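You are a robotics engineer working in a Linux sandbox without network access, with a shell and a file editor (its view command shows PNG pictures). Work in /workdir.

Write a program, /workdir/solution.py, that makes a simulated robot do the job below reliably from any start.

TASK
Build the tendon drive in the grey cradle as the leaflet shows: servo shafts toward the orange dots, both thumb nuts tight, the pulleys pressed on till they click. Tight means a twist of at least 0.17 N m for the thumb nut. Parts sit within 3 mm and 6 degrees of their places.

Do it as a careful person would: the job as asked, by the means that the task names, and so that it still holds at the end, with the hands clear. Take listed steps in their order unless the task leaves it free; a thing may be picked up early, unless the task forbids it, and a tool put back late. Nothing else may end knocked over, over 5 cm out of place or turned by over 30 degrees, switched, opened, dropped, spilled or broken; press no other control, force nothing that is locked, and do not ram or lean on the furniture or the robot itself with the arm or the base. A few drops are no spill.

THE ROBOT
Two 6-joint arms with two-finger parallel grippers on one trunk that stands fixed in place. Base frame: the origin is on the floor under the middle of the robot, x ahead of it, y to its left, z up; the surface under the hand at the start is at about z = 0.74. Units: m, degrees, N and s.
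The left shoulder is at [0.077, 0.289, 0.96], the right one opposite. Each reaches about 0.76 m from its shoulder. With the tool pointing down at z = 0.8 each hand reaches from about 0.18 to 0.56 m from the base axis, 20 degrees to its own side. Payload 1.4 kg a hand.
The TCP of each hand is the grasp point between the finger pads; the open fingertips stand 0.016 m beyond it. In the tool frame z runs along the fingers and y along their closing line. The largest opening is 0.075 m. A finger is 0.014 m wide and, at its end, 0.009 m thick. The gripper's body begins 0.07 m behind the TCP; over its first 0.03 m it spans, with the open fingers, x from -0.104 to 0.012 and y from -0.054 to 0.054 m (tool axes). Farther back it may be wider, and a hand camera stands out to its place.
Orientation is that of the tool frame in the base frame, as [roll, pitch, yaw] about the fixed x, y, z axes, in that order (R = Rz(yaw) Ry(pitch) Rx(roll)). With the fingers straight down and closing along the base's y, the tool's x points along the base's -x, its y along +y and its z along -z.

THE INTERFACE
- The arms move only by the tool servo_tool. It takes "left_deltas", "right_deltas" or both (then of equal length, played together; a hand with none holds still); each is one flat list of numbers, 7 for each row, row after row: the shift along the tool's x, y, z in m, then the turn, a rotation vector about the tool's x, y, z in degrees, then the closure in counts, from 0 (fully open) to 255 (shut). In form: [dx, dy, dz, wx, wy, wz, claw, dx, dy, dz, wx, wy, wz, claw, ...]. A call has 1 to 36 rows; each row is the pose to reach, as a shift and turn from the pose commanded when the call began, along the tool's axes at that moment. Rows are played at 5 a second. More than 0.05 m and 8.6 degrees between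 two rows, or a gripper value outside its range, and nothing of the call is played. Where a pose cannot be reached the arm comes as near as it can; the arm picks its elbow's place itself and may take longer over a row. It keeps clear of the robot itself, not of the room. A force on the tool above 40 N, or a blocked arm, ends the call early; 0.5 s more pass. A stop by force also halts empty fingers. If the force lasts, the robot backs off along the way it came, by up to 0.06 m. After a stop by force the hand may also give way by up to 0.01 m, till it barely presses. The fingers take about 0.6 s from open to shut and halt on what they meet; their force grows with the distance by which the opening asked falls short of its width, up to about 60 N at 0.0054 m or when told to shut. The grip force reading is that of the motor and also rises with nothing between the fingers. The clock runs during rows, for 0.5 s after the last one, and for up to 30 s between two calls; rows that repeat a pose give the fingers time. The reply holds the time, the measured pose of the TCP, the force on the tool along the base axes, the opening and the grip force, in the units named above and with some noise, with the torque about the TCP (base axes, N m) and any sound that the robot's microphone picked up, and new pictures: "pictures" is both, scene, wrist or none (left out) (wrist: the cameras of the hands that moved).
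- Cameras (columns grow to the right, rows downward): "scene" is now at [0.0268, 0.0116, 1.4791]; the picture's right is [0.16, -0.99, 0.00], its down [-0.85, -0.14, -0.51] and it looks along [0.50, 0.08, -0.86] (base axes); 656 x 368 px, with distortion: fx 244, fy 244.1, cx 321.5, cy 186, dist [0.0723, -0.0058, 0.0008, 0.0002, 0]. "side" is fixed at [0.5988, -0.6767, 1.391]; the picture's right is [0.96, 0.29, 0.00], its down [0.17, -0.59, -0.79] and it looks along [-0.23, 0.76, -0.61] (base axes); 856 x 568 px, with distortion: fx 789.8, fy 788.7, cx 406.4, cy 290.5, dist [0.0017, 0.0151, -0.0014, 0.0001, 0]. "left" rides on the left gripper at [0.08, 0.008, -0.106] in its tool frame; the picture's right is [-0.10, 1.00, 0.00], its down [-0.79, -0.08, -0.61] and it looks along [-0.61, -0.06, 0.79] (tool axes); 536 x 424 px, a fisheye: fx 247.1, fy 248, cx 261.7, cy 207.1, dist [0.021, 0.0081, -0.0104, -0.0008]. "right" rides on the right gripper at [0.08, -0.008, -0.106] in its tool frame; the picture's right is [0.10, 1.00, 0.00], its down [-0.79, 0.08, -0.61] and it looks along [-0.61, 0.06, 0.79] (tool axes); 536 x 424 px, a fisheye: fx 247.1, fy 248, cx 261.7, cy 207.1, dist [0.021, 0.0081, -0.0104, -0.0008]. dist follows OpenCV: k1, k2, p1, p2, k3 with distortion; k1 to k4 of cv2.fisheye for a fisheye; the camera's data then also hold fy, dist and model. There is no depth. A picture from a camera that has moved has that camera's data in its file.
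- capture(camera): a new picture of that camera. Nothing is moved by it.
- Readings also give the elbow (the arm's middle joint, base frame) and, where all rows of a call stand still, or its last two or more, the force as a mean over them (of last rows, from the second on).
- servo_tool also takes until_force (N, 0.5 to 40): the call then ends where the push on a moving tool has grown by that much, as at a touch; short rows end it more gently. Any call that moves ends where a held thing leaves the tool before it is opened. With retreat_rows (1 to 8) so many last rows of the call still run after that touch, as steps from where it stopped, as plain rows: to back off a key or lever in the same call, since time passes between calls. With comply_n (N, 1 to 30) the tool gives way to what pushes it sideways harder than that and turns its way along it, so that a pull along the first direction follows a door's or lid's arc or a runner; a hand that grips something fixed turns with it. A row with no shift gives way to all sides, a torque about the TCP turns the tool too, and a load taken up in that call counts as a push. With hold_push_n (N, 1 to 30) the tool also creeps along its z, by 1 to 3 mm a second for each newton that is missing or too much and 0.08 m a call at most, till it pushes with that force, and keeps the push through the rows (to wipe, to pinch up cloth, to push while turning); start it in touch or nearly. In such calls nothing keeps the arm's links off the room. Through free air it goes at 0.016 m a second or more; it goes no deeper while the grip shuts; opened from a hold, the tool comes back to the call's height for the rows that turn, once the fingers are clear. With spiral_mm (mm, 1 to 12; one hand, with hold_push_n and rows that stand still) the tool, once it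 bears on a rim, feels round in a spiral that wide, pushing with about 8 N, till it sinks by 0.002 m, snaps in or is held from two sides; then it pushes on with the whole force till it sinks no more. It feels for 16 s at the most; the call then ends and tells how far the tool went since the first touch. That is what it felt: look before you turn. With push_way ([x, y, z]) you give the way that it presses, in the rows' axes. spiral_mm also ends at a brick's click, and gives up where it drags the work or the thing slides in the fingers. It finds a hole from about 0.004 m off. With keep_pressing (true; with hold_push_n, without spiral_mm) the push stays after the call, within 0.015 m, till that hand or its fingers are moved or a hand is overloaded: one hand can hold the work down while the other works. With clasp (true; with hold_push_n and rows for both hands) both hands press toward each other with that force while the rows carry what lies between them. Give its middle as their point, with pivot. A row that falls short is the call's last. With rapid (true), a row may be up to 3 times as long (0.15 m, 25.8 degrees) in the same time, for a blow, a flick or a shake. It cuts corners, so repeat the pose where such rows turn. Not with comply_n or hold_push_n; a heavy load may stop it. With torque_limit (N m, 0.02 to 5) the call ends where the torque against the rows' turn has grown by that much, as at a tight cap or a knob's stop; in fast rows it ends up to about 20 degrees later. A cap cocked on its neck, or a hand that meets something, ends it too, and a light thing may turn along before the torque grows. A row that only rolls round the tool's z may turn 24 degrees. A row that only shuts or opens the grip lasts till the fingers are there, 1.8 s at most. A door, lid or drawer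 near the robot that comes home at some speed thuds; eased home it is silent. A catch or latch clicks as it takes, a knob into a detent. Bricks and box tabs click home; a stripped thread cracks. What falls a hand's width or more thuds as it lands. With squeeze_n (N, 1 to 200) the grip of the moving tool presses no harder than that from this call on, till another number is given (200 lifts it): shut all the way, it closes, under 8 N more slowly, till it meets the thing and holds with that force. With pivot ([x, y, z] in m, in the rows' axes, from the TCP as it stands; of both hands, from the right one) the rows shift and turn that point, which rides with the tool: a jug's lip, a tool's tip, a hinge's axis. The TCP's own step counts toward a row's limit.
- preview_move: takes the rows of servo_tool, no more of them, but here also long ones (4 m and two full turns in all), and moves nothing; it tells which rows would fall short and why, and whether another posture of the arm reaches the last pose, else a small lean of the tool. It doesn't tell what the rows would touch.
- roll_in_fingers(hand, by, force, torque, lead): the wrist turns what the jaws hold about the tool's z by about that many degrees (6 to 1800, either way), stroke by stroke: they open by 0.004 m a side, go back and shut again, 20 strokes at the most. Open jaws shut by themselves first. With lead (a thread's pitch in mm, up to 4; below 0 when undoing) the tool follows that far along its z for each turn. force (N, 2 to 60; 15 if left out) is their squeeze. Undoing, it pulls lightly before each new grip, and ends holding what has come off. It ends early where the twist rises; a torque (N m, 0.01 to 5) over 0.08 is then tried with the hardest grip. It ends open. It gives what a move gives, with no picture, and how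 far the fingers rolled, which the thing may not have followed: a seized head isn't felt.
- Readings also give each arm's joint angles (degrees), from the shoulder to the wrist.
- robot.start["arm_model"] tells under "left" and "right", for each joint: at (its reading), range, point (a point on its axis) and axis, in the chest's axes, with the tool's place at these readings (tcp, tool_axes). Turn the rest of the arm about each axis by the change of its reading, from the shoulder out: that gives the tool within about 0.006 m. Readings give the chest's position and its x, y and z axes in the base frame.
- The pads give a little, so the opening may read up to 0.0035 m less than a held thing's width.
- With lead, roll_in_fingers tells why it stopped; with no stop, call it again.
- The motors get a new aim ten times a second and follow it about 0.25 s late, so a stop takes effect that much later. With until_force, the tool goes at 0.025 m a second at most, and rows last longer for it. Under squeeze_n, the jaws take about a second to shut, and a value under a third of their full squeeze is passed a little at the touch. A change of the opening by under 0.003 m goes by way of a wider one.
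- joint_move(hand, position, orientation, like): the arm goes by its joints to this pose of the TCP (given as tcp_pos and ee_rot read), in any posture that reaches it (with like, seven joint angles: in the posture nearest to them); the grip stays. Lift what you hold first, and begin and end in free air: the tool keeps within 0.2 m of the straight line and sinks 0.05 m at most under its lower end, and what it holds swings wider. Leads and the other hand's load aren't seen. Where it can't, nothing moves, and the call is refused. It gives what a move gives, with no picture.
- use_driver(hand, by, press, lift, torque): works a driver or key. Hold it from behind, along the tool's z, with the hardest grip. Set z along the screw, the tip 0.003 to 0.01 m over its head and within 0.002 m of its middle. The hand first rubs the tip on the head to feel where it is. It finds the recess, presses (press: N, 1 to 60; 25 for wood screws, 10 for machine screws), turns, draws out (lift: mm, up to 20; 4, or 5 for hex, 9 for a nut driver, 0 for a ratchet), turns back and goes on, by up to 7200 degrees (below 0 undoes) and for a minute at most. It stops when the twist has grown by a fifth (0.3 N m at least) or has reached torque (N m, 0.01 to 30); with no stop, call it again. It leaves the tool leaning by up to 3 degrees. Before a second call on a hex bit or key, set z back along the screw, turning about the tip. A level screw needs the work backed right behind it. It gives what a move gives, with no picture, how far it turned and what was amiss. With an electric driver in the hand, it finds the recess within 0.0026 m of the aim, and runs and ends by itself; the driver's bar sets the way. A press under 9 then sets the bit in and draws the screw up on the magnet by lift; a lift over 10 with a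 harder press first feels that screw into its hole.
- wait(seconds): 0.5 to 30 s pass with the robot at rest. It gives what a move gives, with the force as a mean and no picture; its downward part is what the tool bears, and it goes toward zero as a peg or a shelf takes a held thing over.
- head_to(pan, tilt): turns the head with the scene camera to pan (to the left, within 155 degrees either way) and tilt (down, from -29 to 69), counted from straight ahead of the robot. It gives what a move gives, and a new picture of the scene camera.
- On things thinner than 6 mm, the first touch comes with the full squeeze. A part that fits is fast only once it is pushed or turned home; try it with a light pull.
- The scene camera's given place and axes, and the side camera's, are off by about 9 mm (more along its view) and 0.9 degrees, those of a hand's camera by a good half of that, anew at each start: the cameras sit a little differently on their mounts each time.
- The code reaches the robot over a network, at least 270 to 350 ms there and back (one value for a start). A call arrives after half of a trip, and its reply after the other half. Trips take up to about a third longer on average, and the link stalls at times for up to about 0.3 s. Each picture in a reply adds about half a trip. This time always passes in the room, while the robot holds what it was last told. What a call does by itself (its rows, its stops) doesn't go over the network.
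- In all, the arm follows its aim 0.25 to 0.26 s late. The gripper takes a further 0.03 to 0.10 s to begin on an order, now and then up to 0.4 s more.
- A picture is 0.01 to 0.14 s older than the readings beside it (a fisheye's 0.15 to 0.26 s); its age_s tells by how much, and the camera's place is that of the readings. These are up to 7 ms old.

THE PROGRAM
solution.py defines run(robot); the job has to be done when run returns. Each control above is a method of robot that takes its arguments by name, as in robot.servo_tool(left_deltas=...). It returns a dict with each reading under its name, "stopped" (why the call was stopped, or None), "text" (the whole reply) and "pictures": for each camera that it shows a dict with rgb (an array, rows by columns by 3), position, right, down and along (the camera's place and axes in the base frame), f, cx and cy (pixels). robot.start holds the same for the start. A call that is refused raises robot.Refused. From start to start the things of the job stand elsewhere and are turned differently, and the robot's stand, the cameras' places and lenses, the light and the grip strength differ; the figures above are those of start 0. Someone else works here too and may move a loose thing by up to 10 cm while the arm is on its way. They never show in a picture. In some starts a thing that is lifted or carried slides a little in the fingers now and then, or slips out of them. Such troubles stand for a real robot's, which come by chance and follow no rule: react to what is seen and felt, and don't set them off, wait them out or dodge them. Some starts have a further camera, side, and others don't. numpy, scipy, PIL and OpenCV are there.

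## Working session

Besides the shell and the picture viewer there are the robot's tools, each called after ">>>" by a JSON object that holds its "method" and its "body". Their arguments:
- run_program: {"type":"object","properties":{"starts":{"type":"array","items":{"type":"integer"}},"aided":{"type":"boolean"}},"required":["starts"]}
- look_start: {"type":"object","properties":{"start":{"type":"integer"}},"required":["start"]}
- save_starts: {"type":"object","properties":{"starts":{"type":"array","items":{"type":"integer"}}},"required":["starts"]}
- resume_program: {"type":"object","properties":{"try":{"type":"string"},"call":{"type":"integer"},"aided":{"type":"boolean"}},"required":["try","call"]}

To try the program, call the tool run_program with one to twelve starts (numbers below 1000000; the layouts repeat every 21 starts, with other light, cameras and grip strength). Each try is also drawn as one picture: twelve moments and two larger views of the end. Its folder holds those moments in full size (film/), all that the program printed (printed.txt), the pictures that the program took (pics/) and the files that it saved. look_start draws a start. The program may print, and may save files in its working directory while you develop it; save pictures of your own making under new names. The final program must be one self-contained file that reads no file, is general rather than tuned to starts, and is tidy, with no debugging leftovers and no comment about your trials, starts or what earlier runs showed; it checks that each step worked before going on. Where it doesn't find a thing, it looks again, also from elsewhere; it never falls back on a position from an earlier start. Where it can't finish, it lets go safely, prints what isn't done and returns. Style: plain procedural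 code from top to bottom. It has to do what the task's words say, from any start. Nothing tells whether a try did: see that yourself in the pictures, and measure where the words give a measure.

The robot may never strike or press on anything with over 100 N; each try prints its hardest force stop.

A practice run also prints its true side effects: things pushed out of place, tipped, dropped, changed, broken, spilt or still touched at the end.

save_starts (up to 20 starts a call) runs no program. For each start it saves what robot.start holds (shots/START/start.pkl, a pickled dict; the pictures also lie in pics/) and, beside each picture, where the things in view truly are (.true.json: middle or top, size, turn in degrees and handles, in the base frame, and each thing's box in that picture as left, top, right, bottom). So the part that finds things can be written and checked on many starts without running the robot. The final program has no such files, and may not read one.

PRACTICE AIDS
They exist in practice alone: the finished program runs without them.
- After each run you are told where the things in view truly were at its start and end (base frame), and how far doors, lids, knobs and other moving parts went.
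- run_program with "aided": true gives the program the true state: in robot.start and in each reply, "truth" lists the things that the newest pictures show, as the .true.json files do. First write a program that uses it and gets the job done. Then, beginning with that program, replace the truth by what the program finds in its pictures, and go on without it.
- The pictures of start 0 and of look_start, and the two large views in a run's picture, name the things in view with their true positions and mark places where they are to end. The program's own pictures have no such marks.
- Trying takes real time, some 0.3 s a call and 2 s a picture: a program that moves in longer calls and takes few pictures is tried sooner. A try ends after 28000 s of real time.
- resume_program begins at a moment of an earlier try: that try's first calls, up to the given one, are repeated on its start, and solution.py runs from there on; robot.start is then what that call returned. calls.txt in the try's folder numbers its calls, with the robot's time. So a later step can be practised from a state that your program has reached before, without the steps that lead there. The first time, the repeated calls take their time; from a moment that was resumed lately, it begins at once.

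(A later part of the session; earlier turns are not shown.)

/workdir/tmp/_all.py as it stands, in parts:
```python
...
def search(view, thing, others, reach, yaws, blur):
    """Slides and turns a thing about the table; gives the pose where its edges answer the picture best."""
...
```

```bash
cd /workdir && python3 - <<'E'
import glob,re,collections
vals=collections.defaultdict(list)
for f in sorted(glob.glob('runs/03[0-9]_*/notes.txt')+glob.glob('runs/02[6-9]_*/notes.txt')):
    L=open(f).read().split('\n');kind=None
    for i,l in enumerate(L):
        m=re.search(r'MOVE (\w+)',l)
        if m: kind=m.group(1)
        m=re.search(r'lies \[(.*)\] (-?[\d.]+)$',l)
        if m and kind in('nut','pulley'):
            vals[kind].append((float(m.group(2)),m.group(1),f.split('/')[1],l.split()[0]))
for k,v in vals.items():
    v.sort()
    print(k,len(v),[x[0] for x in v[::max(1,len(v)//12)]])
    for x in v[-22:]: print('  ',x)
E
```

```text
nut 234 [-0.06, -0.02, -0.02, -0.02, -0.02, -0.02, -0.01, -0.01, -0.01, -0.01, -0.01, 0.0, 0.03]
   (0.0, '0.95', '031_start120', '148')
   (-0.0, '0.95', '036_start170', '256')
   (0.0, '0.97', '030_start92', '365')
   (-0.0, '0.97', '031_start124', '317')
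   (-0.0, '0.97, 0.5, 0.85', '037_start188', '248')
   (-0.0, '0.98', '031_start109', '303')
   (-0.0, '0.98', '037_start170', '171')
   (-0.0, '0.99', '030_start92', '375')
   (0.01, '0.85', '037_start164', '370')
   (0.01, '0.89', '031_start110', '197')
   (0.01, '0.92', '035_start150', '345')
   (0.01, '0.92', '037_start95', '207')
   (0.01, '0.95', '035_start147', '332')
   (0.01, '0.95', '035_start150', '200')
   (0.01, '0.98', '039_start197', '363')
   (0.03, '0.39, 0.89, 0.35', '032_start141', '276')
   (0.03, '0.79, 0.3, 0.71', '032_start141', '304')
   (0.03, '0.96', '039_start192', '369')
   (0.12, '0.26, 0.14, 0.23', '032_start146', '260')
   (0.19, '0.91', '039_start194', '377')
   (0.37, '0.8, 0.38, 0.85', '032_start141', '231')
   (0.52, '0.82, 0.63, 0.89', '032_start141', '241')
pulley 231 [-1.25, -0.74, -0.56, -0.49, -0.45, -0.42, -0.39, -0.36, -0.34, -0.33, -0.3, -0.26, -0.2]
   (-0.26, '0.95', '031_start109', '696')
   (-0.26, '0.99', '030_start98', '586')
   (-0.25, '0.92', '035_start147', '603')
   (-0.25, '1.0', '039_start193', '587')
   (-0.24, '0.82', '039_start205', '529')
   (-0.24, '0.85', '031_start121', '526')
   (-0.24, '0.88', '036_start184', '535')
   (-0.24, '0.95', '035_start148', '622')
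   (-0.24, '0.96', '039_start207', '466')
   (-0.24, '0.97', '035_start150', '896')
   (-0.24, '1.0, 0.77, 1.0', '033_start133', '710')
   (-0.23, '0.91', '031_start120', '482')
   (-0.23, '0.97', '036_start186', '458')
   (-0.23, '0.98', '031_start114', '582')
   (-0.23, '0.98', '036_start184', '499')
   (-0.23, '0.99', '030_start102', '438')
   (-0.22, '0.96', '031_start118', '689')
   (-0.22, '0.96', '035_start159', '483')
   (-0.21, '0.97', '036_start172', '636')
   (-0.2, '0.93', '030_start96', '512')
   (-0.2, '0.97', '031_start109', '766')
   (-0.16, '0.95', '036_start182', '607')
```

```bash
cd /workdir && python3 - <<'E'
import glob,re,collections
for f in sorted(glob.glob('runs/03[3-9]_*/notes.txt')):
    L=open(f).read().split('\n');kind=None
    for i,l in enumerate(L):
        m=re.search(r'MOVE (\w+)',l)
        if m: kind=m.group(1)
        if ' stuck ' in l:
            prev=[x for x in L[i-5:i] if 'landed' in x or 'pressed' in x][-1]
            nxt=[x for x in L[i+1:i+6] if 'landed' in x or 'pressed' in x or 'check' in x]
            g=lambda x: re.search(r'(\w+) (\[.*?\])',x).group(0)
            print(f.split('/')[1],l.split()[0],kind,g(prev),'|',re.search(r'load (\[.*?\] \[.*?\])',L[i-1]).group(1),'|',g(l),'|',g(nxt[-1]) if nxt else '')
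E
```

```text
033_start126 81 servo landed [-1.3  0.2 16.9] | [0.57] [-2.6  0.1 -0. ] | stuck [-4.3 -0.7 18.3] | pressed [-1.   0.9  0.4]
033_start131 50 servo landed [ 4.3 -3.1 18.9] | [0.69] [0.9 0.3 0. ] | stuck [ 6.2 -1.6 18.1] | pressed [-0.9  0.  -0.5]
033_start133 843 pulley pressed [2.5 2.1 5.4] | [0.39, 0.17] [1.6 0.1 0. ] | stuck [5.1 0.4 6.1] | pressed [-3.5 -2.4  2.8]
033_start133 851 pulley pressed [-3.5 -2.4  2.8] | [0.39, 0.24] [0.5 0.1 0. ] | stuck [-2.8 -1.6  5.4] | pressed [0.7 0.2 2.5]
033_start133 862 pulley pressed [0.7 0.2 2.5] | [0.17, 0.22] [-2.8  0.  -0. ] | stuck [0.4 0.4 5.7] | pressed [ 0.5 -1.   1. ]
033_start133 869 pulley pressed [ 0.5 -1.   1. ] | [0.04, 0.23] [-0.5 -0.  -6. ] | stuck [0.6 0.2 6.2] | pressed [-1.4  1.5  3.3]
033_start133 879 pulley pressed [-1.4  1.5  3.3] | [0.04, 0.24] [-0.4  0.  -6. ] | stuck [0.5 0.3 6.1] | pressed [ 0.2 -0.7  3.2]
033_start133 890 pulley pressed [ 0.2 -0.7  3.2] | [0.04, 0.23] [-0.2 -0.  -6. ] | stuck [0.5 0.3 6. ] | pressed [-0.4 -0.8  3. ]
033_start133 897 pulley pressed [-0.4 -0.8  3. ] | [0.04, 0.23] [-0.4 -0.  -6. ] | stuck [0.4 0.2 6.1] | pressed [-0.1 -1.   3.6]
033_start133 907 pulley pressed [-0.1 -1.   3.6] | [0.04, 0.27] [-0.3  0.1 -6. ] | stuck [0.4 0.1 6. ] | pressed [-1.5  1.3  3. ]
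033_start133 918 pulley pressed [-1.5  1.3  3. ] | [0.04, 0.22] [-0.1  0.1 -6. ] | stuck [0.3 0.3 6. ] | pressed [-0.6 -0.6  3.2]
033_start133 928 pulley pressed [-0.6 -0.6  3.2] | [0.04, 0.24] [-0.9  0.2 -6. ] | stuck [0.3 0.1 5.8] | pressed [-0.2 -1.2  2.8]
033_start133 937 pulley pressed [-0.2 -1.2  2.8] | [0.04, 0.25] [-0.2  0.1 -6. ] | stuck [0.3 0.3 6. ] | pressed [-1.1  0.2  3. ]
033_start133 948 pulley pressed [-1.1  0.2  3. ] | [0.04, 0.25] [-0.1  0.1 -6. ] | stuck [0.3 0.2 5.8] | 
033_start137 243 servo landed [-0.8  0.  15.8] | [0.56] [-2.1  0.2 -0. ] | stuck [-3.2  1.  18.1] | pressed [-0.5 -0.4  0.2]
033_start139 181 servo pressed [-0.7 -0.   9.4] | [0.26] [ 1.1 -0.4  0. ] | stuck [ 0.3 -0.5 18.5] | landed [ 0.6 -0.3 15.1]
033_start139 186 servo landed [ 0.6 -0.3 15.1] | [0.27] [-0.9 -0.5 -0. ] | stuck [ 0.5 -0.5 18.7] | landed [ 0.4  0.8 18.6]
033_start139 194 servo landed [ 0.4  0.8 18.6] | [0.08] [-0.7 -0.  -0. ] | stuck [ 0.5  0.2 18.3] | landed [ 1.5 -0.7 18.3]
033_start139 202 servo landed [ 1.5 -0.7 18.3] | [0.12] [-0.7  0.2 -0. ] | stuck [ 0.8  0.2 17.8] | landed [-1.4  0.2 18.1]
033_start139 209 servo landed [-1.4  0.2 18.1] | [0.26] [-0.3 -0.7 -0. ] | stuck [-0.9 -0.4 18.1] | landed [-0.4  0.1 18. ]
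033_start139 217 servo landed [-0.4  0.1 18. ] | [0.2] [-0.6  0.5  0. ] | stuck [-0.6  0.2 18. ] | landed [ 0.4 -1.1 18.4]
033_start139 222 servo landed [ 0.4 -1.1 18.4] | [0.26] [ 0.  -0.7 -0. ] | stuck [-0.6 -0.2 17.7] | pressed [ 5.8  0.3 10.9]
033_start139 232 servo pressed [ 5.8  0.3 10.9] | [0.25] [ 0.1 -0.5 -0. ] | stuck [ 5.6 -0.5 17.5] | landed [-2.   0.9 22.4]
033_start139 240 servo landed [-2.   0.9 22.4] | [0.18] [-0.8 -0.6 -0. ] | stuck [-1.1 -0.1 18.8] | landed [-0.4  0.1 19. ]
033_start139 247 servo landed [-0.4  0.1 19. ] | [0.21] [ 0.2 -0.9 -0. ] | stuck [-1.1  0.1 17.7] | pressed [ 4.5  0.  11.7]
033_start139 257 servo pressed [ 4.5  0.  11.7] | [0.24] [-1.2 -0.6 -0. ] | stuck [ 3.7 -0.5 17.5] | landed [-0.7  0.4 19.3]
033_start139 264 servo landed [-0.7  0.4 19.3] | [0.2] [-0.6 -0.9 -0. ] | stuck [-1.2  0.1 18.5] | 
033_start139 450 servo landed [-0.9 -1.1 15.7] | [0.67] [-1.9 -0.  -0. ] | stuck [-3.7 -0.1 18.6] | pressed [ 0.7 -0.7  0.5]
033_start87 100 servo landed [-0.3  2.  16.9] | [0.43] [-1.2 -0.  -0. ] | stuck [-0.5  2.6 19. ] | pressed [-0.8  0.3  0.5]
033_start87 424 nut landed [ 0.4  0.1 12.5] | [0.66] [ 0.7 -0.   0. ] | stuck [-0.8  1.5 11.9] | pressed [-0.1  0.3  6.4]
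033_start87 579 pulley pressed [0.6 1.5 2.9] | [0.75, 0.13] [ 0.8 -0.1  0. ] | stuck [1.8 3.4 5.8] | pressed [-3.6 -2.9  1.4]
033_start87 587 pulley pressed [-3.6 -2.9  1.4] | [0.68, 0.43] [-0.   0.1  0. ] | stuck [-2.7 -1.6  6.2] | pressed [-2.9 -0.6 -2.3]
033_start87 598 pulley pressed [-2.9 -0.6 -2.3] | [0.47, 0.86] [ 0.6  0.1 -6. ] | stuck [-1.2 -0.5 -0.6] | check [0.93, 0.9, 0.49]
033_start87 632 pulley pressed [-3.6 -1.4 -2.9] | [0.26, 0.62] [ 1.   0.1 -6. ] | stuck [-1.3 -0.4  0.2] | check [0.89, 0.86, 0.52]
035_start147 354 nut landed [-1.3 -2.2 11.9] | [0.79] [0.4 0.1 0. ] | stuck [-2.7 -0.7 12.4] | landed [ 1.3  1.5 12.4]
035_start147 362 nut landed [ 1.3  1.5 12.4] | [0.85] [1.1 0.1 0. ] | stuck [ 1.3  2.5 11.7] | landed [-1.4 -2.  11.5]
035_start147 370 nut landed [-1.4 -2.  11.5] | [0.85] [-0.2 -0.  -0. ] | stuck [-1.6 -2.4 11.7] | pressed [-0.4  0.7  6.2]
035_start148 236 nut landed [-2.7  0.3 11.9] | [0.69] [ 0.3 -0.1  0. ] | stuck [-2.  -0.4 12.2] | pressed [-0.   0.6  6.3]
035_start148 374 nut landed [ 0.4 -0.7 11.7] | [0.72] [-0.1 -0.  -0. ] | stuck [ 1.3 -0.3 12.7] | landed [-0.  -0.5 12.6]
035_start148 382 nut landed [-0.  -0.5 12.6] | [0.8] [ 1.9 -0.1  0. ] | stuck [ 0.4  2.2 11.9] | landed [-0.7 -1.4 11.7]
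035_start148 390 nut landed [-0.7 -1.4 11.7] | [0.73] [0.3 0.  0. ] | stuck [-1.2 -1.1 11.6] | pressed [1.2 0.6 5.8]
035_start149 362 nut landed [ 0.4 -0.4 11.9] | [0.71] [ 0.1 -0.1  0. ] | stuck [ 0.2 -0.8 11.8] | pressed [1.1 2.2 5.9]
035_start150 250 nut landed [ 0.6 -0.1  9.3] | [0.54] [-1.4  0.  -0. ] | stuck [ 0.3 -2.4 11.7] | landed [ 0.6 -1.8 11.3]
035_start150 258 nut landed [ 0.6 -1.8 11.3] | [0.56] [-0.3  0.  -0. ] | stuck [ 0.3 -2.3 12.2] | landed [ 0.2 -1.3 12.3]
035_start150 266 nut landed [ 0.2 -1.3 12.3] | [0.56] [ 0.1 -0.   0. ] | stuck [ 0.2 -2.  11.5] | landed [-2.4  5.2 13.3]
035_start150 274 nut landed [-2.4  5.2 13.3] | [0.52] [ 1.1 -0.1  0. ] | stuck [-1.3  8.5 12.3] | landed [ 1.6 -3.1 15.7]
035_start150 282 nut landed [ 1.6 -3.1 15.7] | [0.74] [ 2.2 -0.2  0. ] | stuck [ 1.5 -1.7 11.2] | landed [-4.3  0.1 11.3]
035_start150 290 nut landed [-4.3  0.1 11.3] | [0.76] [-0.2 -0.1 -0. ] | stuck [-4.5 -0.4 11.7] | landed [ 2.1  0.1 11.7]
035_start150 296 nut landed [ 2.1  0.1 11.7] | [0.77] [0.1 0.  0. ] | stuck [ 1.9 -0.9 11.6] | landed [ 0.9  4.2 11.7]
035_start150 302 nut landed [ 0.9  4.2 11.7] | [0.8] [-0.  0. -0.] | stuck [ 0.9  3.7 11.7] | landed [ 1.  -3.  11.5]
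035_start150 307 nut landed [ 1.  -3.  11.5] | [0.78] [-0.1 -0.  -0. ] | stuck [ 1.  -2.  11.8] | landed [-0.  -1.6 11.6]
035_start150 313 nut landed [-0.  -1.6 11.6] | [0.78] [-0.  0. -0.] | stuck [ 0.6 -1.5 11.9] | landed [-1.7  3.4 11.8]
035_start150 320 nut landed [-1.7  3.4 11.8] | [0.8] [ 0.1 -0.   0. ] | stuck [-1.7  2.3 11.9] | landed [-1.3 -1.3 11.9]
035_start150 328 nut landed [-1.3 -1.3 11.9] | [0.81] [ 0.1 -0.   0. ] | stuck [-1.6 -1.2 11.6] | 
035_start150 366 nut landed [0.  0.5 9.8] | [0.56] [-1.5  0.1 -0. ] | stuck [ 0.3 -2.5 11.8] | landed [ 0.1  0.7 16.7]
035_start150 374 nut landed [ 0.1  0.7 16.7] | [0.67] [ 2.8 -0.2  0. ] | stuck [ 0.5  3.8 12.3] | pressed [ 0.7 -0.2  6.7]
035_start150 543 nut landed [ 1.9  1.3 12.6] | [0.75] [0.6 0.2 0. ] | stuck [ 1.3  2.7 11.9] | pressed [ 0.7 -0.6  5.7]
035_start150 685 pulley pressed [ 0.3 -0.2  2.6] | [0.83, 0.21] [0.3 0.2 0. ] | stuck [1.2 2.3 6.3] | pressed [-2.2 -2.9  1.5]
035_start150 696 pulley pressed [-2.2 -2.9  1.5] | [0.74, 0.18] [0.5 0.1 0. ] | stuck [-1.4 -3.4  5.6] | pressed [-2.4 -2.3 -4. ]
035_start150 744 pulley pressed [-0.7 -3.   0.3] | [0.08, 0.14] [2.3 0.  0. ] | stuck [-0.1 -4.6  6.1] | pressed [-2.5  1.1 -1.5]Traceback (most recent call last):
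  File "<stdin>", line 8, in <module>
IndexError: list index out of range
```

```bash
cd /workdir && python3 - <<'E'
import glob,re,collections
for f in sorted(glob.glob('runs/03[6-9]_*/notes.txt')):
    L=open(f).read().split('\n');kind=None
    for i,l in enumerate(L):
        m=re.search(r'MOVE (\w+)',l)
        if m: kind=m.group(1)
        if ' stuck ' in l:
            prev=[x for x in L[i-9:i] if 'landed' in x or 'pressed' in x][-1]
            nxt=[x for x in L[i+1:i+6] if 'landed' in x or 'pressed' in x or 'check' in x]
            g=lambda x: re.search(r'(\w+) (\[.*?\])',x).group(0)
            print(f.split('/')[1][:3],f.split('/')[1][9:],l.split()[0],kind,g(prev),'|',re.search(r'load (\[.*?\] \[.*?\])',L[i-1]).group(1),'|',g(l)[6:],'|',g(nxt[-1]) if nxt else '')
E
```

```text
036 168 370 nut landed [ 0.2 -0.9 12.5] | [0.59] [1.3 0.1 0. ] | [-0.4  1.2 12.5] | pressed [-0.1 -0.9  5.9]
036 169 47 servo landed [-0.7  0.4 19.6] | [0.42] [ 2.1 -0.3  0. ] | [ 2.   1.5 18.6] | landed [ 1.  -1.  19.2]
036 169 55 servo landed [ 1.  -1.  19.2] | [0.66] [ 1.6 -0.3  0. ] | [ 2.7 -1.4 17.4] | pressed [-0.1  1.  -0.3]
036 169 394 nut landed [-0.9  0.6 12.1] | [0.72] [ 0.5 -0.1  0. ] | [-0.7  2.4 12.1] | landed [ 0.3 -0.8 12. ]
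036 169 402 nut landed [ 0.3 -0.8 12. ] | [0.74] [ 0.7 -0.   0. ] | [ 0.4 -0.3 11.7] | landed [-0.4 -0.7 11.9]
036 169 411 nut landed [-0.4 -0.7 11.9] | [0.8] [ 0.4 -0.   0. ] | [-0.1  0.1 11.5] | landed [ 2.4  1.1 11.4]
036 169 418 nut landed [ 2.4  1.1 11.4] | [0.75] [-0.4  0.  -0. ] | [ 2.4  0.2 11.3] | landed [-0.7 -0.8 11.2]
036 169 424 nut landed [-0.7 -0.8 11.2] | [0.69] [-1.4  0.1 -0. ] | [-0.6 -2.  11.9] | landed [-1.6  0.1 11.5]
036 169 429 nut landed [-1.6  0.1 11.5] | [0.66] [-0.3  0.1 -0. ] | [-2.1 -0.3 11.8] | landed [ 0.2 -1.2 11.7]
036 169 437 nut landed [ 0.2 -1.2 11.7] | [0.69] [ 0.3 -0.   0. ] | [ 1.2  0.1 12. ] | landed [ 0.6  4.7 11.9]
036 169 445 nut landed [ 0.6  4.7 11.9] | [0.62] [-0.1  0.  -0. ] | [ 0.8  5.2 11.4] | landed [-0.1 -5.1 11.7]
036 169 453 nut landed [-0.1 -5.1 11.7] | [0.61] [0.2 0.  0. ] | [-0.3 -5.  11.2] | landed [ 0.8 -0.3 11.1]
036 169 461 nut landed [ 0.8 -0.3 11.1] | [0.59] [-0.6  0.1 -0. ] | [ 0.8 -1.5 11.6] | landed [-0.5  3.9 11.4]
036 169 469 nut landed [-0.5  3.9 11.4] | [0.6] [-1.5  0.  -0. ] | [-1.3  2.6 11.9] | landed [ 0.3 -1.8 12. ]
036 169 477 nut landed [ 0.3 -1.8 12. ] | [0.6] [ 1.1 -0.   0. ] | [ 1.2 -0.6 12. ] | 
036 170 280 nut landed [-0.5  0.1 12. ] | [0.9] [0.6 0.1 0. ] | [-2.   1.3 11.9] | pressed [-0.2  0.6  6.4]
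036 170 448 nut landed [ 1.4  0.3 12.7] | [0.81] [ 1.1 -0.2  0. ] | [ 1.5 -0.2 12.7] | pressed [0.1 0.2 6.9]
036 170 637 pulley pressed [ 0.6 -2.4 -1.4] | [0.33, 0.38] [-2.4 -0.1 -0. ] | [-1.9  2.3  6.3] | pressed [-0.  -0.3  7.7]
036 170 647 pulley pressed [-0.  -0.3  7.7] | [0.46, 0.06] [2.7 0.1 0. ] | [ 3.  -2.5  6.6] | pressed [ 0.3 -2.  -1.3]
036 170 657 pulley pressed [ 0.3 -2.  -1.3] | [0.35, 0.4] [-2.2 -0.  -0. ] | [-1.6  1.9  5.3] | pressed [ 2.5 -2.2  7.2]
036 170 667 pulley pressed [ 2.5 -2.2  7.2] | [0.42, 0.2] [2.3 0.1 0. ] | [ 4.3 -2.4  6.4] | pressed [-2.6  0.7  3.6]
036 170 675 pulley pressed [-2.6  0.7  3.6] | [0.4, 0.32] [0.5 0.  0. ] | [-1.7  1.   5.7] | pressed [ 0.1 -1.6 -2.7]
036 171 245 nut landed [1.  0.7 9.3] | [0.56] [-1.6  0.1 -0. ] | [ 0.2 -2.4 11.4] | landed [ 0.9 -1.3 11.2]
036 171 253 nut landed [ 0.9 -1.3 11.2] | [0.58] [-0.8 -0.  -0. ] | [ 0.2 -3.  12. ] | landed [ 0.5 -2.1 11.9]
036 171 261 nut landed [ 0.5 -2.1 11.9] | [0.58] [ 0.1  0.1 -0. ] | [-0.  -2.5 11.9] | landed [ 0.3 -2.1 12.1]
036 171 273 nut landed [ 0.3 -2.1 12.1] | [0.59] [ 0.1 -0.   0. ] | [ 0.  -2.2 11.6] | landed [-0.3 -3.1 11.4]
036 171 281 nut landed [-0.3 -3.1 11.4] | [0.59] [-0.3  0.  -0. ] | [ 0.3 -2.5 11.7] | landed [ 0.1 -2.  11.9]
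036 171 289 nut landed [ 0.1 -2.  11.9] | [0.59] [-0.2 -0.  -0. ] | [ 0.1 -2.7 11.6] | landed [-0.1  0.4 16.9]
036 171 297 nut landed [-0.1  0.4 16.9] | [0.84] [ 3.3 -0.3  0. ] | [ 0.6  4.9 11.9] | landed [-0.7  2.9 12.1]
036 171 305 nut landed [-0.7  2.9 12.1] | [0.82] [ 0.4 -0.1  0. ] | [-1.   2.9 11.5] | landed [ 1.8 -3.3 11.5]
036 171 313 nut landed [ 1.8 -3.3 11.5] | [0.8] [-0.1 -0.  -0. ] | [ 2.  -3.2 11.4] | landed [-1.4  0.3 11.2]
036 171 321 nut landed [-1.4  0.3 11.2] | [0.77] [-0.4  0.  -0. ] | [-1.4  0.5 12. ] | pressed [0.3 0.7 6.1]
036 171 677 pulley pressed [-0.6  1.8  4.7] | [0.88, 0.02] [ 2.6 -0.1  0. ] | [-0.3 -3.6  6.3] | pressed [-1.5  0.8 -3. ]
036 172 217 nut landed [-1.3  1.8  9.9] | [0.71] [-1.1 -0.  -0. ] | [-1.8 -1.9 12.4] | pressed [0.5 1.  6.5]
036 172 385 nut landed [-1.6 -0.8 11.5] | [0.65] [ 0.4 -0.3  0. ] | [-1.7  0.3 12.2] | landed [-0.5  0.1 11.9]
036 172 391 nut landed [-0.5  0.1 11.9] | [0.66] [ 0.1 -0.1  0. ] | [-0.8  0.8 12. ] | landed [-1.2 -1.1 11.7]
036 172 399 nut landed [-1.2 -1.1 11.7] | [0.66] [ 0.  -0.1 -0. ] | [-0.3 -1.3 12. ] | landed [-2.   0.5 11.9]
036 172 407 nut landed [-2.   0.5 11.9] | [0.69] [0.2 0.1 0. ] | [-2.2  0.2 11.6] | landed [ 1.8  0.1 11.5]
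036 172 415 nut landed [ 1.8  0.1 11.5] | [0.74] [-0.1  0.  -0. ] | [ 2.2  0.5 11.9] | landed [-2.1 -0.2 11.7]
036 172 425 nut landed [-2.1 -0.2 11.7] | [0.75] [0.1 0.  0. ] | [-1.  -1.1 11.8] | pressed [1.1 0.7 6.5]
036 172 603 pulley pressed [-0.2 -1.1  2.7] | [0.81, 0.06] [ 0.1 -0.   0. ] | [-1.4  1.3  7.1] | pressed [-0.3 -1.6  3.5]
036 172 610 pulley pressed [-0.3 -1.6  3.5] | [0.81, 0.03] [2.8 0.1 0. ] | [-0.2  3.9  5.4] | pressed [-2.1 -2.2  1.3]
036 172 618 pulley pressed [-2.1 -2.2  1.3] | [0.84, 0.02] [-0.8  0.  -0. ] | [-0.2 -1.6  5.8] | pressed [-1.2 -0.5 -4.5]
036 176 196 plate landed [-0.8  0.7 14.9] | [0.86] [-0.4  0.3 -0.1] | [-1.6 -1.4 17.4] | pressed [1.1 2.1 1. ]
036 176 237 nut landed [ 0.  -0.6 12.2] | [0.93] [ 1.  -0.2  0. ] | [ 1.6  1.5 11.5] | landed [-1.2 -1.1 11.2]
036 176 245 nut landed [-1.2 -1.1 11.2] | [0.91] [-0.6  0.  -0. ] | [-1.5 -1.  11.9] | pressed [-0.   0.2  6.2]
036 176 413 nut landed [ 0.  -0.1 12.6] | [0.99] [1.2 0.2 0. ] | [ 0.3  2.8 12.3] | pressed [-0.3  0.4  6.6]
036 176 573 pulley pressed [0.7 1.1 2.8] | [0.81, 0.09] [ 2.  -0.3  0.1] | [ 3.6 -2.4  6.3] | pressed [-1.9  2.  -4.4]
036 176 620 pulley pressed [-1.4 -2.   4.2] | [0.89, 0.14] [1.9 0.2 0. ] | [0.8 3.7 6.2] | pressed [-2.1 -1.9 -3.7]
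036 177 223 nut landed [-1.1 -0.3 12.8] | [0.77] [ 1.5 -0.   0. ] | [-1.8  1.4 12.4] | landed [ 1.5  0.2 12.4]
036 177 228 nut landed [ 1.5  0.2 12.4] | [0.78] [0.9 0.  0. ] | [-0.3  1.9 11.6] | landed [-0.2 -1.1 12. ]
036 177 236 nut landed [-0.2 -1.1 12. ] | [0.8] [0.3 0.  0. ] | [ 0.5 -2.1 11.4] | landed [-2.4  0.4 11.3]
036 177 242 nut landed [-2.4  0.4 11.3] | [0.84] [-0.3  0.  -0. ] | [-2.4  0.5 11.7] | landed [ 1.4  0.5 12. ]
036 177 248 nut landed [ 1.4  0.5 12. ] | [0.76] [ 0.2 -0.   0. ] | [ 1.5 -0.1 11.4] | landed [-2.6 -2.9 11.3]
036 177 256 nut landed [-2.6 -2.9 11.3] | [0.87] [-0.2  0.  -0. ] | [-2.8 -2.1 11.7] | landed [ 1.9  2.9 11.8]
036 177 264 nut landed [ 1.9  2.9 11.8] | [0.88] [ 0.2 -0.1  0. ] | [ 2.3  2.5 11.6] | landed [-2.6  2.8 11.6]
036 177 272 nut landed [-2.6  2.8 11.6] | [0.89] [-0.1  0.1 -0. ] | [-2.4  1.8 11.6] | landed [ 3.2 -1.4 11.5]
036 177 280 nut landed [ 3.2 -1.4 11.5] | [0.89] [-0.3 -0.1 -0. ] | [ 2.7 -0.7 11.9] | landed [-0.3 -1.1 12.2]
036 177 288 nut landed [-0.3 -1.1 12.2] | [0.9] [0.6 0.1 0. ] | [-0.6 -1.6 11.3] | landed [-2.   1.7 11. ]
036 177 294 nut landed [-2.   1.7 11. ] | [0.87] [-0.7 -0.1 -0. ] | [-0.4  1.4 12. ] | pressed [1.2 0.1 6.3]
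036 177 630 pulley pressed [-2.2  1.2  2.9] | [0.84, 0.1] [0.7 0.1 0. ] | [-0.2  2.9  6.6] | pressed [-2.8 -0.3 -3.1]
036 177 695 pulley pressed [ 0.3 -1.   2.9] | [0.83, 0.1] [ 0.5 -0.1  0. ] | [-0.   0.9  4.2] | pressed [ 0.1  2.5 -3.6]
036 179 51 servo landed [ 0.2  0.8 19.2] | [0.66] [ 1.3 -0.2  0. ] | [ 1.2 -0.9 18.9] | pressed [-1.7  0.5  1. ]
036 179 405 nut landed [-1.3  0.4 11.9] | [0.87] [ 1.1 -0.1  0. ] | [-1.7  1.7 12. ] | landed [ 1.  -0.7 12. ]
036 179 410 nut landed [ 1.  -0.7 12. ] | [0.86] [ 0.2 -0.1  0. ] | [ 1.6  0.2 11.7] | pressed [ 0.6 -0.3  6. ]
036 184 207 nut landed [-1.4 -0.5 10.8] | [0.73] [-0.8 -0.1 -0. ] | [-0.4 -1.5 12. ] | pressed [-0.2  1.1  6.2]
036 184 605 pulley pressed [-1.7  0.6  2.6] | [0.9, 0.05] [2.4 0.2 0. ] | [1.6 2.7 6.6] | pressed [-1.4 -0.3 -4.4]
036 186 518 pulley pressed [-1.9 -1.6  2. ] | [0.89, 0.18] [2.1 0.1 0.1] | [-2.   1.4  6. ] | pressed [-1.4 -2.2 -4.5]
036 188 531 pulley pressed [ 1.  -2.   3.7] | [0.32, 0.07] [ 0.9 -0.2  0. ] | [ 1.2 -2.8  6.1] | pressed [-1.8 -1.7 -3.5]
036 188 575 pulley pressed [-2.  -2.2 -1.2] | [0.14, 0.2] [ 1.4 -0.2 -6. ] | [0.  0.8 5.9] | pressed [-1.  -1.   2.1]
036 188 583 pulley pressed [-1.  -1.   2.1] | [0.14, 0.2] [ 1.1 -0.2 -6. ] | [0.  0.6 6.4] | pressed [-1.2 -1.   2.8]
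036 188 591 pulley pressed [-1.2 -1.   2.8] | [0.14, 0.21] [ 1.5 -0.1 -6. ] | [-0.   0.5  5.6] | pressed [-1.6 -2.4  6.5]
036 188 599 pulley pressed [-1.6 -2.4  6.5] | [0.29, 0.16] [ 0.4 -0.1  0. ] | [-1.  -2.6  6.3] | pressed [-1.5 -1.1 -1.9]
037 104 198 nut landed [ 1.1  2.1 10.6] | [0.76] [-0.9 -0.1 -0. ] | [ 2.3  3.2 12.1] | landed [-2.5 -0.8 12.5]
037 104 204 nut landed [-2.5 -0.8 12.5] | [0.77] [0.6 0.  0. ] | [-3.5 -1.2 11.1] | landed [ 0.7  0.2 11.1]
037 104 211 nut landed [ 0.7  0.2 11.1] | [0.76] [-0.4 -0.  -0. ] | [ 1.6  0.  11.6] | landed [-1.2  1.4 12.2]
037 104 217 nut landed [-1.2  1.4 12.2] | [0.68] [0.4 0.  0. ] | [-2.5  1.7 11.3] | landed [ 1.4 -1.9 11.3]
037 104 225 nut landed [ 1.4 -1.9 11.3] | [0.75] [-0.3 -0.  -0. ] | [ 1.1 -1.5 11.6] | landed [-1.  -1.1 11.9]
037 104 232 nut landed [-1.  -1.1 11.9] | [0.74] [ 0.1 -0.   0. ] | [-0.3 -1.9 11.4] | landed [ 1.1  1.9 11.5]
037 104 237 nut landed [ 1.1  1.9 11.5] | [0.75] [-0.1  0.  -0. ] | [ 1.1  1.6 11.7] | landed [-3.8  2.  11.8]
037 104 245 nut landed [-3.8  2.  11.8] | [0.66] [0.1 0.  0. ] | [-4.5  1.8 11.7] | landed [ 3.1 -1.8 13.7]
037 104 253 nut landed [ 3.1 -1.8 13.7] | [0.76] [-0.  0.  0.] | [ 3.  -1.9 11.6] | pressed [-0.   0.   5.8]
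037 104 609 pulley pressed [ 0.8 -2.2  3.4] | [0.39, 0.19] [0.7 0.  0. ] | [ 2.  -0.3  6. ] | pressed [-1.8 -2.1 -4.4]
037 164 44 servo landed [ 1.3  0.2 18.3] | [0.62] [ 0.4 -0.   0. ] | [ 1.6  0.2 18.8] | pressed [-1.2  0.3  1.4]
037 164 595 pulley pressed [-0.8 -0.7  3.2] | [0.68, 0.02] [1.1 0.  0. ] | [-0.5  2.7  6.8] | pressed [-1.8 -1.9 -4. ]
037 164 658 pulley pressed [-1.6 -0.   1.2] | [0.68, 0.07] [1.2 0.1 0. ] | [2.1 3.2 6.4] | pressed [-4.2 -2.7 -6.2]
037 167 493 nut landed [ 0.6  0.3 18.9] | [0.24] [-1.9  0.2 -0. ] | [ 0.8  1.9 12.7] | landed [-0.9 -0.5 13.4]
037 167 498 nut landed [-0.9 -0.5 13.4] | [0.23] [-0.5  0.1 -0. ] | [-0.3 -0.5 11.3] | landed [ 0.1 -1.1 11.6]
037 167 503 nut landed [ 0.1 -1.1 11.6] | [0.23] [-0.6  0.1 -0. ] | [ 0.5 -0.8 11.4] | landed [-0.   2.6 11.3]
037 167 510 nut landed [-0.   2.6 11.3] | [0.26] [-0.9  0.1 -0. ] | [ 0.1  2.3 11.4] | landed [ 0.3 -1.5 11.5]
037 167 516 nut landed [ 0.3 -1.5 11.5] | [0.22] [-1.   0.2 -0. ] | [ 0.3 -1.4 11.9] | landed [-0.8 -0.1 11.9]
037 167 524 nut landed [-0.8 -0.1 11.9] | [0.22] [-0.9  0.2 -0. ] | [-0.7 -0.3 11.8] | landed [ 0.6  0.5 11.9]
037 167 531 nut landed [ 0.6  0.5 11.9] | [0.22] [-0.7  0.1 -0. ] | [ 0.6  0.4 11.5] | landed [-0.8  3.5 10.6]
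037 167 539 nut landed [-0.8  3.5 10.6] | [0.22] [-1.6  0.1 -0. ] | [ 0.1  4.2 12. ] | pressed [ 0.7 -5.7  6.8]
037 167 768 pulley pressed [-0.3 -0.8  3.5] | [0.41, 0.24] [ 0.7 -0.   0. ] | [-0.1 -2.3  6.7] | pressed [-1.7 -1.1 -3.5]
037 170 197 nut landed [-0.8 -0.2 11.6] | [0.95] [0.  0.1 0. ] | [-1.1  1.  12.2] | pressed [0.3 0.9 6.7]
037 170 570 pulley pressed [-0.1 -1.   2.3] | [0.52, 0.27] [ 0.6 -0.2  0. ] | [-0.9 -1.   6.4] | pressed [-1.6  0.3 -5.1]
037 176 202 plate pressed [-0.8  3.2 10.7] | [0.47] [ 0.2 -0.7 -0. ] | [ 0.7  0.9 18.8] | landed [ 0.6  1.4 14.1]
037 176 210 plate landed [ 0.6  1.4 14.1] | [0.58] [ 0.  -0.3 -0. ] | [ 0.6  0.8 17.3] | landed [ 1.  -0.  17.2]
037 176 218 plate landed [ 1.  -0.  17.2] | [0.47] [-0.5 -0.  -0.1] | [ 0.9 -0.6 15.3] | landed [ 1.1  1.1 15.7]
037 176 226 plate landed [ 1.1  1.1 15.7] | [0.48] [ 0.8 -0.  -0.1] | [ 0.9  0.8 15.9] | landed [ 1.1 -0.1 15.9]
037 176 234 plate landed [ 1.1 -0.1 15.9] | [0.6] [-0.4  0.1 -0.1] | [ 1.1 -0.6 16.2] | landed [ 0.1 -0.3 17.3]
037 176 242 plate landed [ 0.1 -0.3 17.3] | [0.6] [ 0.1  0.1 -0.1] | [ 0.5 -0.2 15.8] | landed [ 1.2  0.5 16.4]
037 176 250 plate landed [ 1.2  0.5 16.4] | [0.57] [-0.2 -0.2 -0. ] | [ 0.8 -0.2 17.5] | landed [ 1.6  1.9 18. ]
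037 176 258 plate landed [ 1.6  1.9 18. ] | [0.5] [ 0.   0.1 -0. ] | [ 1.   0.8 15.9] | landed [ 0.3 -1.9 16.2]
037 176 266 plate landed [ 0.3 -1.9 16.2] | [0.59] [-0.1 -0.1 -0. ] | [ 0.9 -0.6 16.6] | landed [ 0.6 -0.3 16.7]
037 176 274 plate landed [ 0.6 -0.3 16.7] | [0.58] [-0.  -0.1  0. ] | [ 0.8 -0.5 16.8] | landed [ 1.2  1.2 17.5]
037 176 283 plate landed [ 1.2  1.2 17.5] | [0.41] [-0.1  0.1 -0. ] | [ 0.3  0.3 16.5] | landed [-0.3 -0.8 16.5]
037 176 288 plate landed [-0.3 -0.8 16.5] | [0.42] [-0.  0. -0.] | [ 0.3 -0.2 16.1] | 
037 176 363 nut landed [-2.  -0.2 11. ] | [0.84] [-1.   0.1 -0. ] | [-2.   0.4 12.3] | pressed [-0.5 -0.6  6.5]
037 188 101 servo landed [-0.4  0.5 16.7] | [0.43] [-1.   0.3 -0. ] | [-1.8  0.7 16.8] | landed [ 1.7 -0.7 19.7]
037 188 106 servo landed [ 1.7 -0.7 19.7] | [0.44] [ 1.2 -0.3  0. ] | [ 2.3 -0.9 18.5] | pressed [-1.2  0.4  0.7]
037 188 151 servo landed [ 1.1 -0.3 17.1] | [0.71] [-2.6  0.3 -0.1] | [-0.7  0.3 18.2] | landed [ 2.1 -1.5 18.2]
037 188 158 servo landed [ 2.1 -1.5 18.2] | [0.71] [ 0. -0.  0.] | [ 3.2 -0.1 18.2] | landed [ 0.2  0.1 18.5]
037 188 168 servo landed [ 0.2  0.1 18.5] | [0.8] [ 0.8 -0.1  0. ] | [ 1.3 -0.8 17.9] | landed [ 1.9  0.6 18.1]
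037 188 176 servo landed [ 1.9  0.6 18.1] | [0.77] [ 0.2 -0.1  0. ] | [ 1.8  0.1 18. ] | pressed [-3.8 -0.3  0.5]
037 87 48 servo landed [ 2.3 -0.9 18.8] | [0.8] [0.8 0.1 0. ] | [ 3.4 -1.1 19. ] | pressed [-2.3  0.5  1.5]
037 87 749 pulley pressed [0.7 0.6 2.2] | [0.76, 0.82] [-1.5  0.  -0. ] | [-0.5 -1.   6.6] | pressed [-1.2  1.5 -2. ]
037 90 326 nut landed [ 0.5  0.4 11.3] | [0.92] [-0.8  0.  -0. ] | [ 0.9  0.8 12.6] | landed [-0.5  0.1 12.9]
037 90 334 nut landed [-0.5  0.1 12.9] | [0.87] [2.2 0.2 0. ] | [-2.7  0.7 11.4] | pressed [0.2 0.1 5.6]
037 90 551 pulley pressed [ 2.4  1.9 -1.1] | [0.35, 0.34] [-0.1 -0.9  0. ] | [ 3.1 -0.3  5.7] | pressed [2.  1.1 2.8]
037 90 558 pulley pressed [2.  1.1 2.8] | [0.48, 0.44] [-2.1 -0.1 -0. ] | [ 0.8 -0.4  5.7] | pressed [ 1.4  0.6 -0.4]
037 90 568 pulley pressed [ 1.4  0.6 -0.4] | [0.41, 0.42] [-1.9  0.2 -0. ] | [-0.6 -1.8  6.3] | pressed [1.9 1.5 5.8]
037 90 575 pulley pressed [1.9 1.5 5.8] | [0.47, 0.07] [1.9 0.2 0. ] | [2.6 2.7 6.7] | pressed [-0.5 -0.3  1.6]
037 90 583 pulley pressed [-0.5 -0.3  1.6] | [0.44, 0.4] [-0.6 -0.  -0. ] | [-0.2 -0.4  5.4] | pressed [0.  0.7 2.5]
037 90 593 pulley pressed [0.  0.7 2.5] | [0.44, 0.41] [-0.5  0.  -0. ] | [-0.6 -0.7  5.8] | pressed [-0.5  0.4  3.1]
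037 90 600 pulley pressed [-0.5  0.4  3.1] | [0.43, 0.41] [-0.3  0.1 -0. ] | [-0.9 -1.1  6.5] | pressed [2.5 2.7 6.4]
037 90 608 pulley pressed [2.5 2.7 6.4] | [0.46, 0.05] [1.5 0.  0. ] | [3.9 4.  6.5] | pressed [-1.4 -1.8  5.9]
037 90 615 pulley pressed [-1.4 -1.8  5.9] | [0.4, 0.45] [ 1.7 -0.1  0. ] | [ 1.1 -0.4  5.8] | pressed [-0.4  0.3  3.4]
037 90 624 pulley pressed [-0.4  0.3  3.4] | [0.42, 0.43] [ 0.1 -0.1  0. ] | [ 0.3 -0.9  5.8] | pressed [ 1.   2.8 -1.5]
037 95 48 servo landed [-0.3 -0.1 15.1] | [0.65] [-2.3  0.5 -0. ] | [-2.7  0.8 18.9] | pressed [-2.4  0.4  3.2]
039 176 228 nut landed [-0.9  0.3 11.2] | [0.9, 0.15] [-0.6  0.  -0. ] | [-0.4  0.9 12.4] | landed [ 0.7 -0.5 11.9]
039 176 235 nut landed [ 0.7 -0.5 11.9] | [0.94, 0.14] [ 0.3 -0.1  0. ] | [ 1.5  0.2 12. ] | landed [-1.2  1.  12. ]
039 176 243 nut landed [-1.2  1.  12. ] | [0.91, 0.15] [ 0.6 -0.1  0. ] | [-1.5  0.5 11.6] | landed [ 1.3  0.9 11.7]
039 176 248 nut landed [ 1.3  0.9 11.7] | [0.93, 0.16] [-0.1 -0.  -0. ] | [ 1.3  0.2 11.6] | pressed [-0.4 -2.3  6.6]
039 176 414 nut landed [-0.9  0.7 12.2] | [0.99, 0.19] [ 0.8 -0.   0. ] | [-0.2  1.9 12.6] | pressed [ 0.3 -0.3  6.8]
039 176 615 pulley pressed [2.4 1.7 6.7] | [0.76, 0.18] [1.  0.1 0. ] | [3.3 2.5 6.1] | pressed [-2.4 -3.4 -4.6]
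039 176 656 pulley pressed [3.4 0.7 6.8] | [0.6, 0.1] [1.8 0.  0. ] | [4.5 1.5 6. ] | pressed [-3.7 -1.7 -4.5]
039 179 226 nut landed [-2.   0.9 11.4] | [0.88, 0.19] [-0.4  0.  -0. ] | [-2.2 -0.3 12. ] | landed [ 1.1  0.6 11.6]
039 179 234 nut landed [ 1.1  0.6 11.6] | [0.89, 0.19] [-0.  0. -0.] | [ 1.3 -0.8 12.1] | pressed [0.8 1.  6.6]
039 179 379 nut landed [-1.4  0.1 11.7] | [0.81, 0.15] [ 0.7 -0.3  0. ] | [-0.9  1.8 12.1] | landed [ 2.1 -0.5 12. ]
039 179 384 nut landed [ 2.1 -0.5 12. ] | [0.87, 0.14] [0.5 0.  0. ] | [ 2.2  0.2 11.8] | pressed [ 0.2 -0.4  6.1]
039 189 132 servo landed [ 0.7  0.2 19. ] | [0.44, 0.3] [1.  0.1 0. ] | [ 2.4 -0.1 18.8] | pressed [-0.5  0.   0.8]
039 189 604 pulley pressed [-1.3 -1.7  6.4] | [0.82, 0.63] [0.3 0.1 0. ] | [-2.1 -0.5  5.9] | pressed [1.2 0.6 6.2]
039 189 614 pulley pressed [1.2 0.6 6.2] | [0.84, 0.58] [0.1 0.  0. ] | [1.5 0.7 5.8] | pressed [-2.1  0.1 -3.7]
039 190 44 servo landed [ 0.7  0.4 19.5] | [0.82, 0.15] [ 1.9 -0.2  0. ] | [ 2.3 -0.8 18.7] | pressed [-1.6  0.4  1.1]
039 190 259 nut landed [-1.3 -0.3 12.5] | [0.77, 0.22] [0.5 0.1 0. ] | [-1.7  1.4 12.4] | pressed [0.4 0.8 6.9]
039 192 231 nut landed [-1.9  0.7 12.3] | [0.82, 0.25] [ 0.5 -0.1  0. ] | [-1.4 -0.8 12.3] | pressed [0.7 0.5 6.5]
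039 193 405 nut landed [-0.9 -1.5 12.4] | [0.75, 0.22] [0.6 0.1 0. ] | [-1.4 -0.3 12.4] | pressed [ 0.9 -0.8  6.8]
039 194 199 nut landed [-1.  -0.1 10.8] | [0.68, 0.76] [ 3.8  0.3 -6. ] | [-2.9  1.1  5.8] | pressed [-1.3 -2.7  5.7]
039 196 458 nut landed [1.5 1.6 9.2] | [0.57, 0.82] [ 1.9 -0.2 -6. ] | [0.4 1.4 5.4] | landed [-0.7  0.2 10.8]
039 196 466 nut landed [-0.7  0.2 10.8] | [0.8, 0.65] [-0.5 -0.1 -0. ] | [-0.6 -0.8 11.9] | landed [ 2.   0.6 12. ]
039 196 472 nut landed [ 2.   0.6 12. ] | [0.8, 0.22] [0.2 0.  0. ] | [ 2.3  0.8 11.6] | landed [-0.9  2.9 11.8]
039 196 478 nut landed [-0.9  2.9 11.8] | [0.86, 0.25] [0.1 0.  0. ] | [-1.1  3.4 11.5] | landed [-0.1 -1.8 11.3]
039 196 486 nut landed [-0.1 -1.8 11.3] | [0.8, 0.21] [-0.2  0.  -0. ] | [ 0.3 -1.7 11.9] | landed [-2.2  0.7 11.9]
039 196 493 nut landed [-2.2  0.7 11.9] | [0.85, 0.21] [ 0.2 -0.   0. ] | [-2.8  0.  11.6] | pressed [0.6 1.3 6.2]
039 197 192 nut landed [-0.7 -1.  11.8] | [0.84, 0.17] [0.3 0.1 0. ] | [ 0.8  1.2 12.4] | pressed [-0.9 -1.4  6.8]
039 197 567 pulley pressed [ 1.2 -0.8  7.6] | [0.62, 0.04] [ 2.7 -0.2  0.1] | [ 4.  -2.2  6. ] | pressed [-3.1  2.2 -5.2]
039 200 404 nut landed [ 1.1  1.2 11.6] | [0.73, 0.24] [ 0.4 -0.   0. ] | [ 1.4  2.  12.3] | pressed [ 0.8 -1.1  6.5]
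039 205 203 nut landed [-1.6 -0.1 10.6] | [0.73, 0.63] [-1.  -0.1 -0. ] | [ 0.5 -1.6 12. ] | landed [-1.1 -0.7 12. ]
039 205 212 nut landed [-1.1 -0.7 12. ] | [0.77, 0.2] [0.3 0.1 0. ] | [-1.6  0.3 11.9] | pressed [0.2 0.5 6.3]
039 207 527 pulley pressed [0.4 1.6 8. ] | [0.79, 0.14] [3.9 0.3 0.1] | [-0.4  6.3  5.1] | pressed [-2.5 -2.9 -5.9]
```

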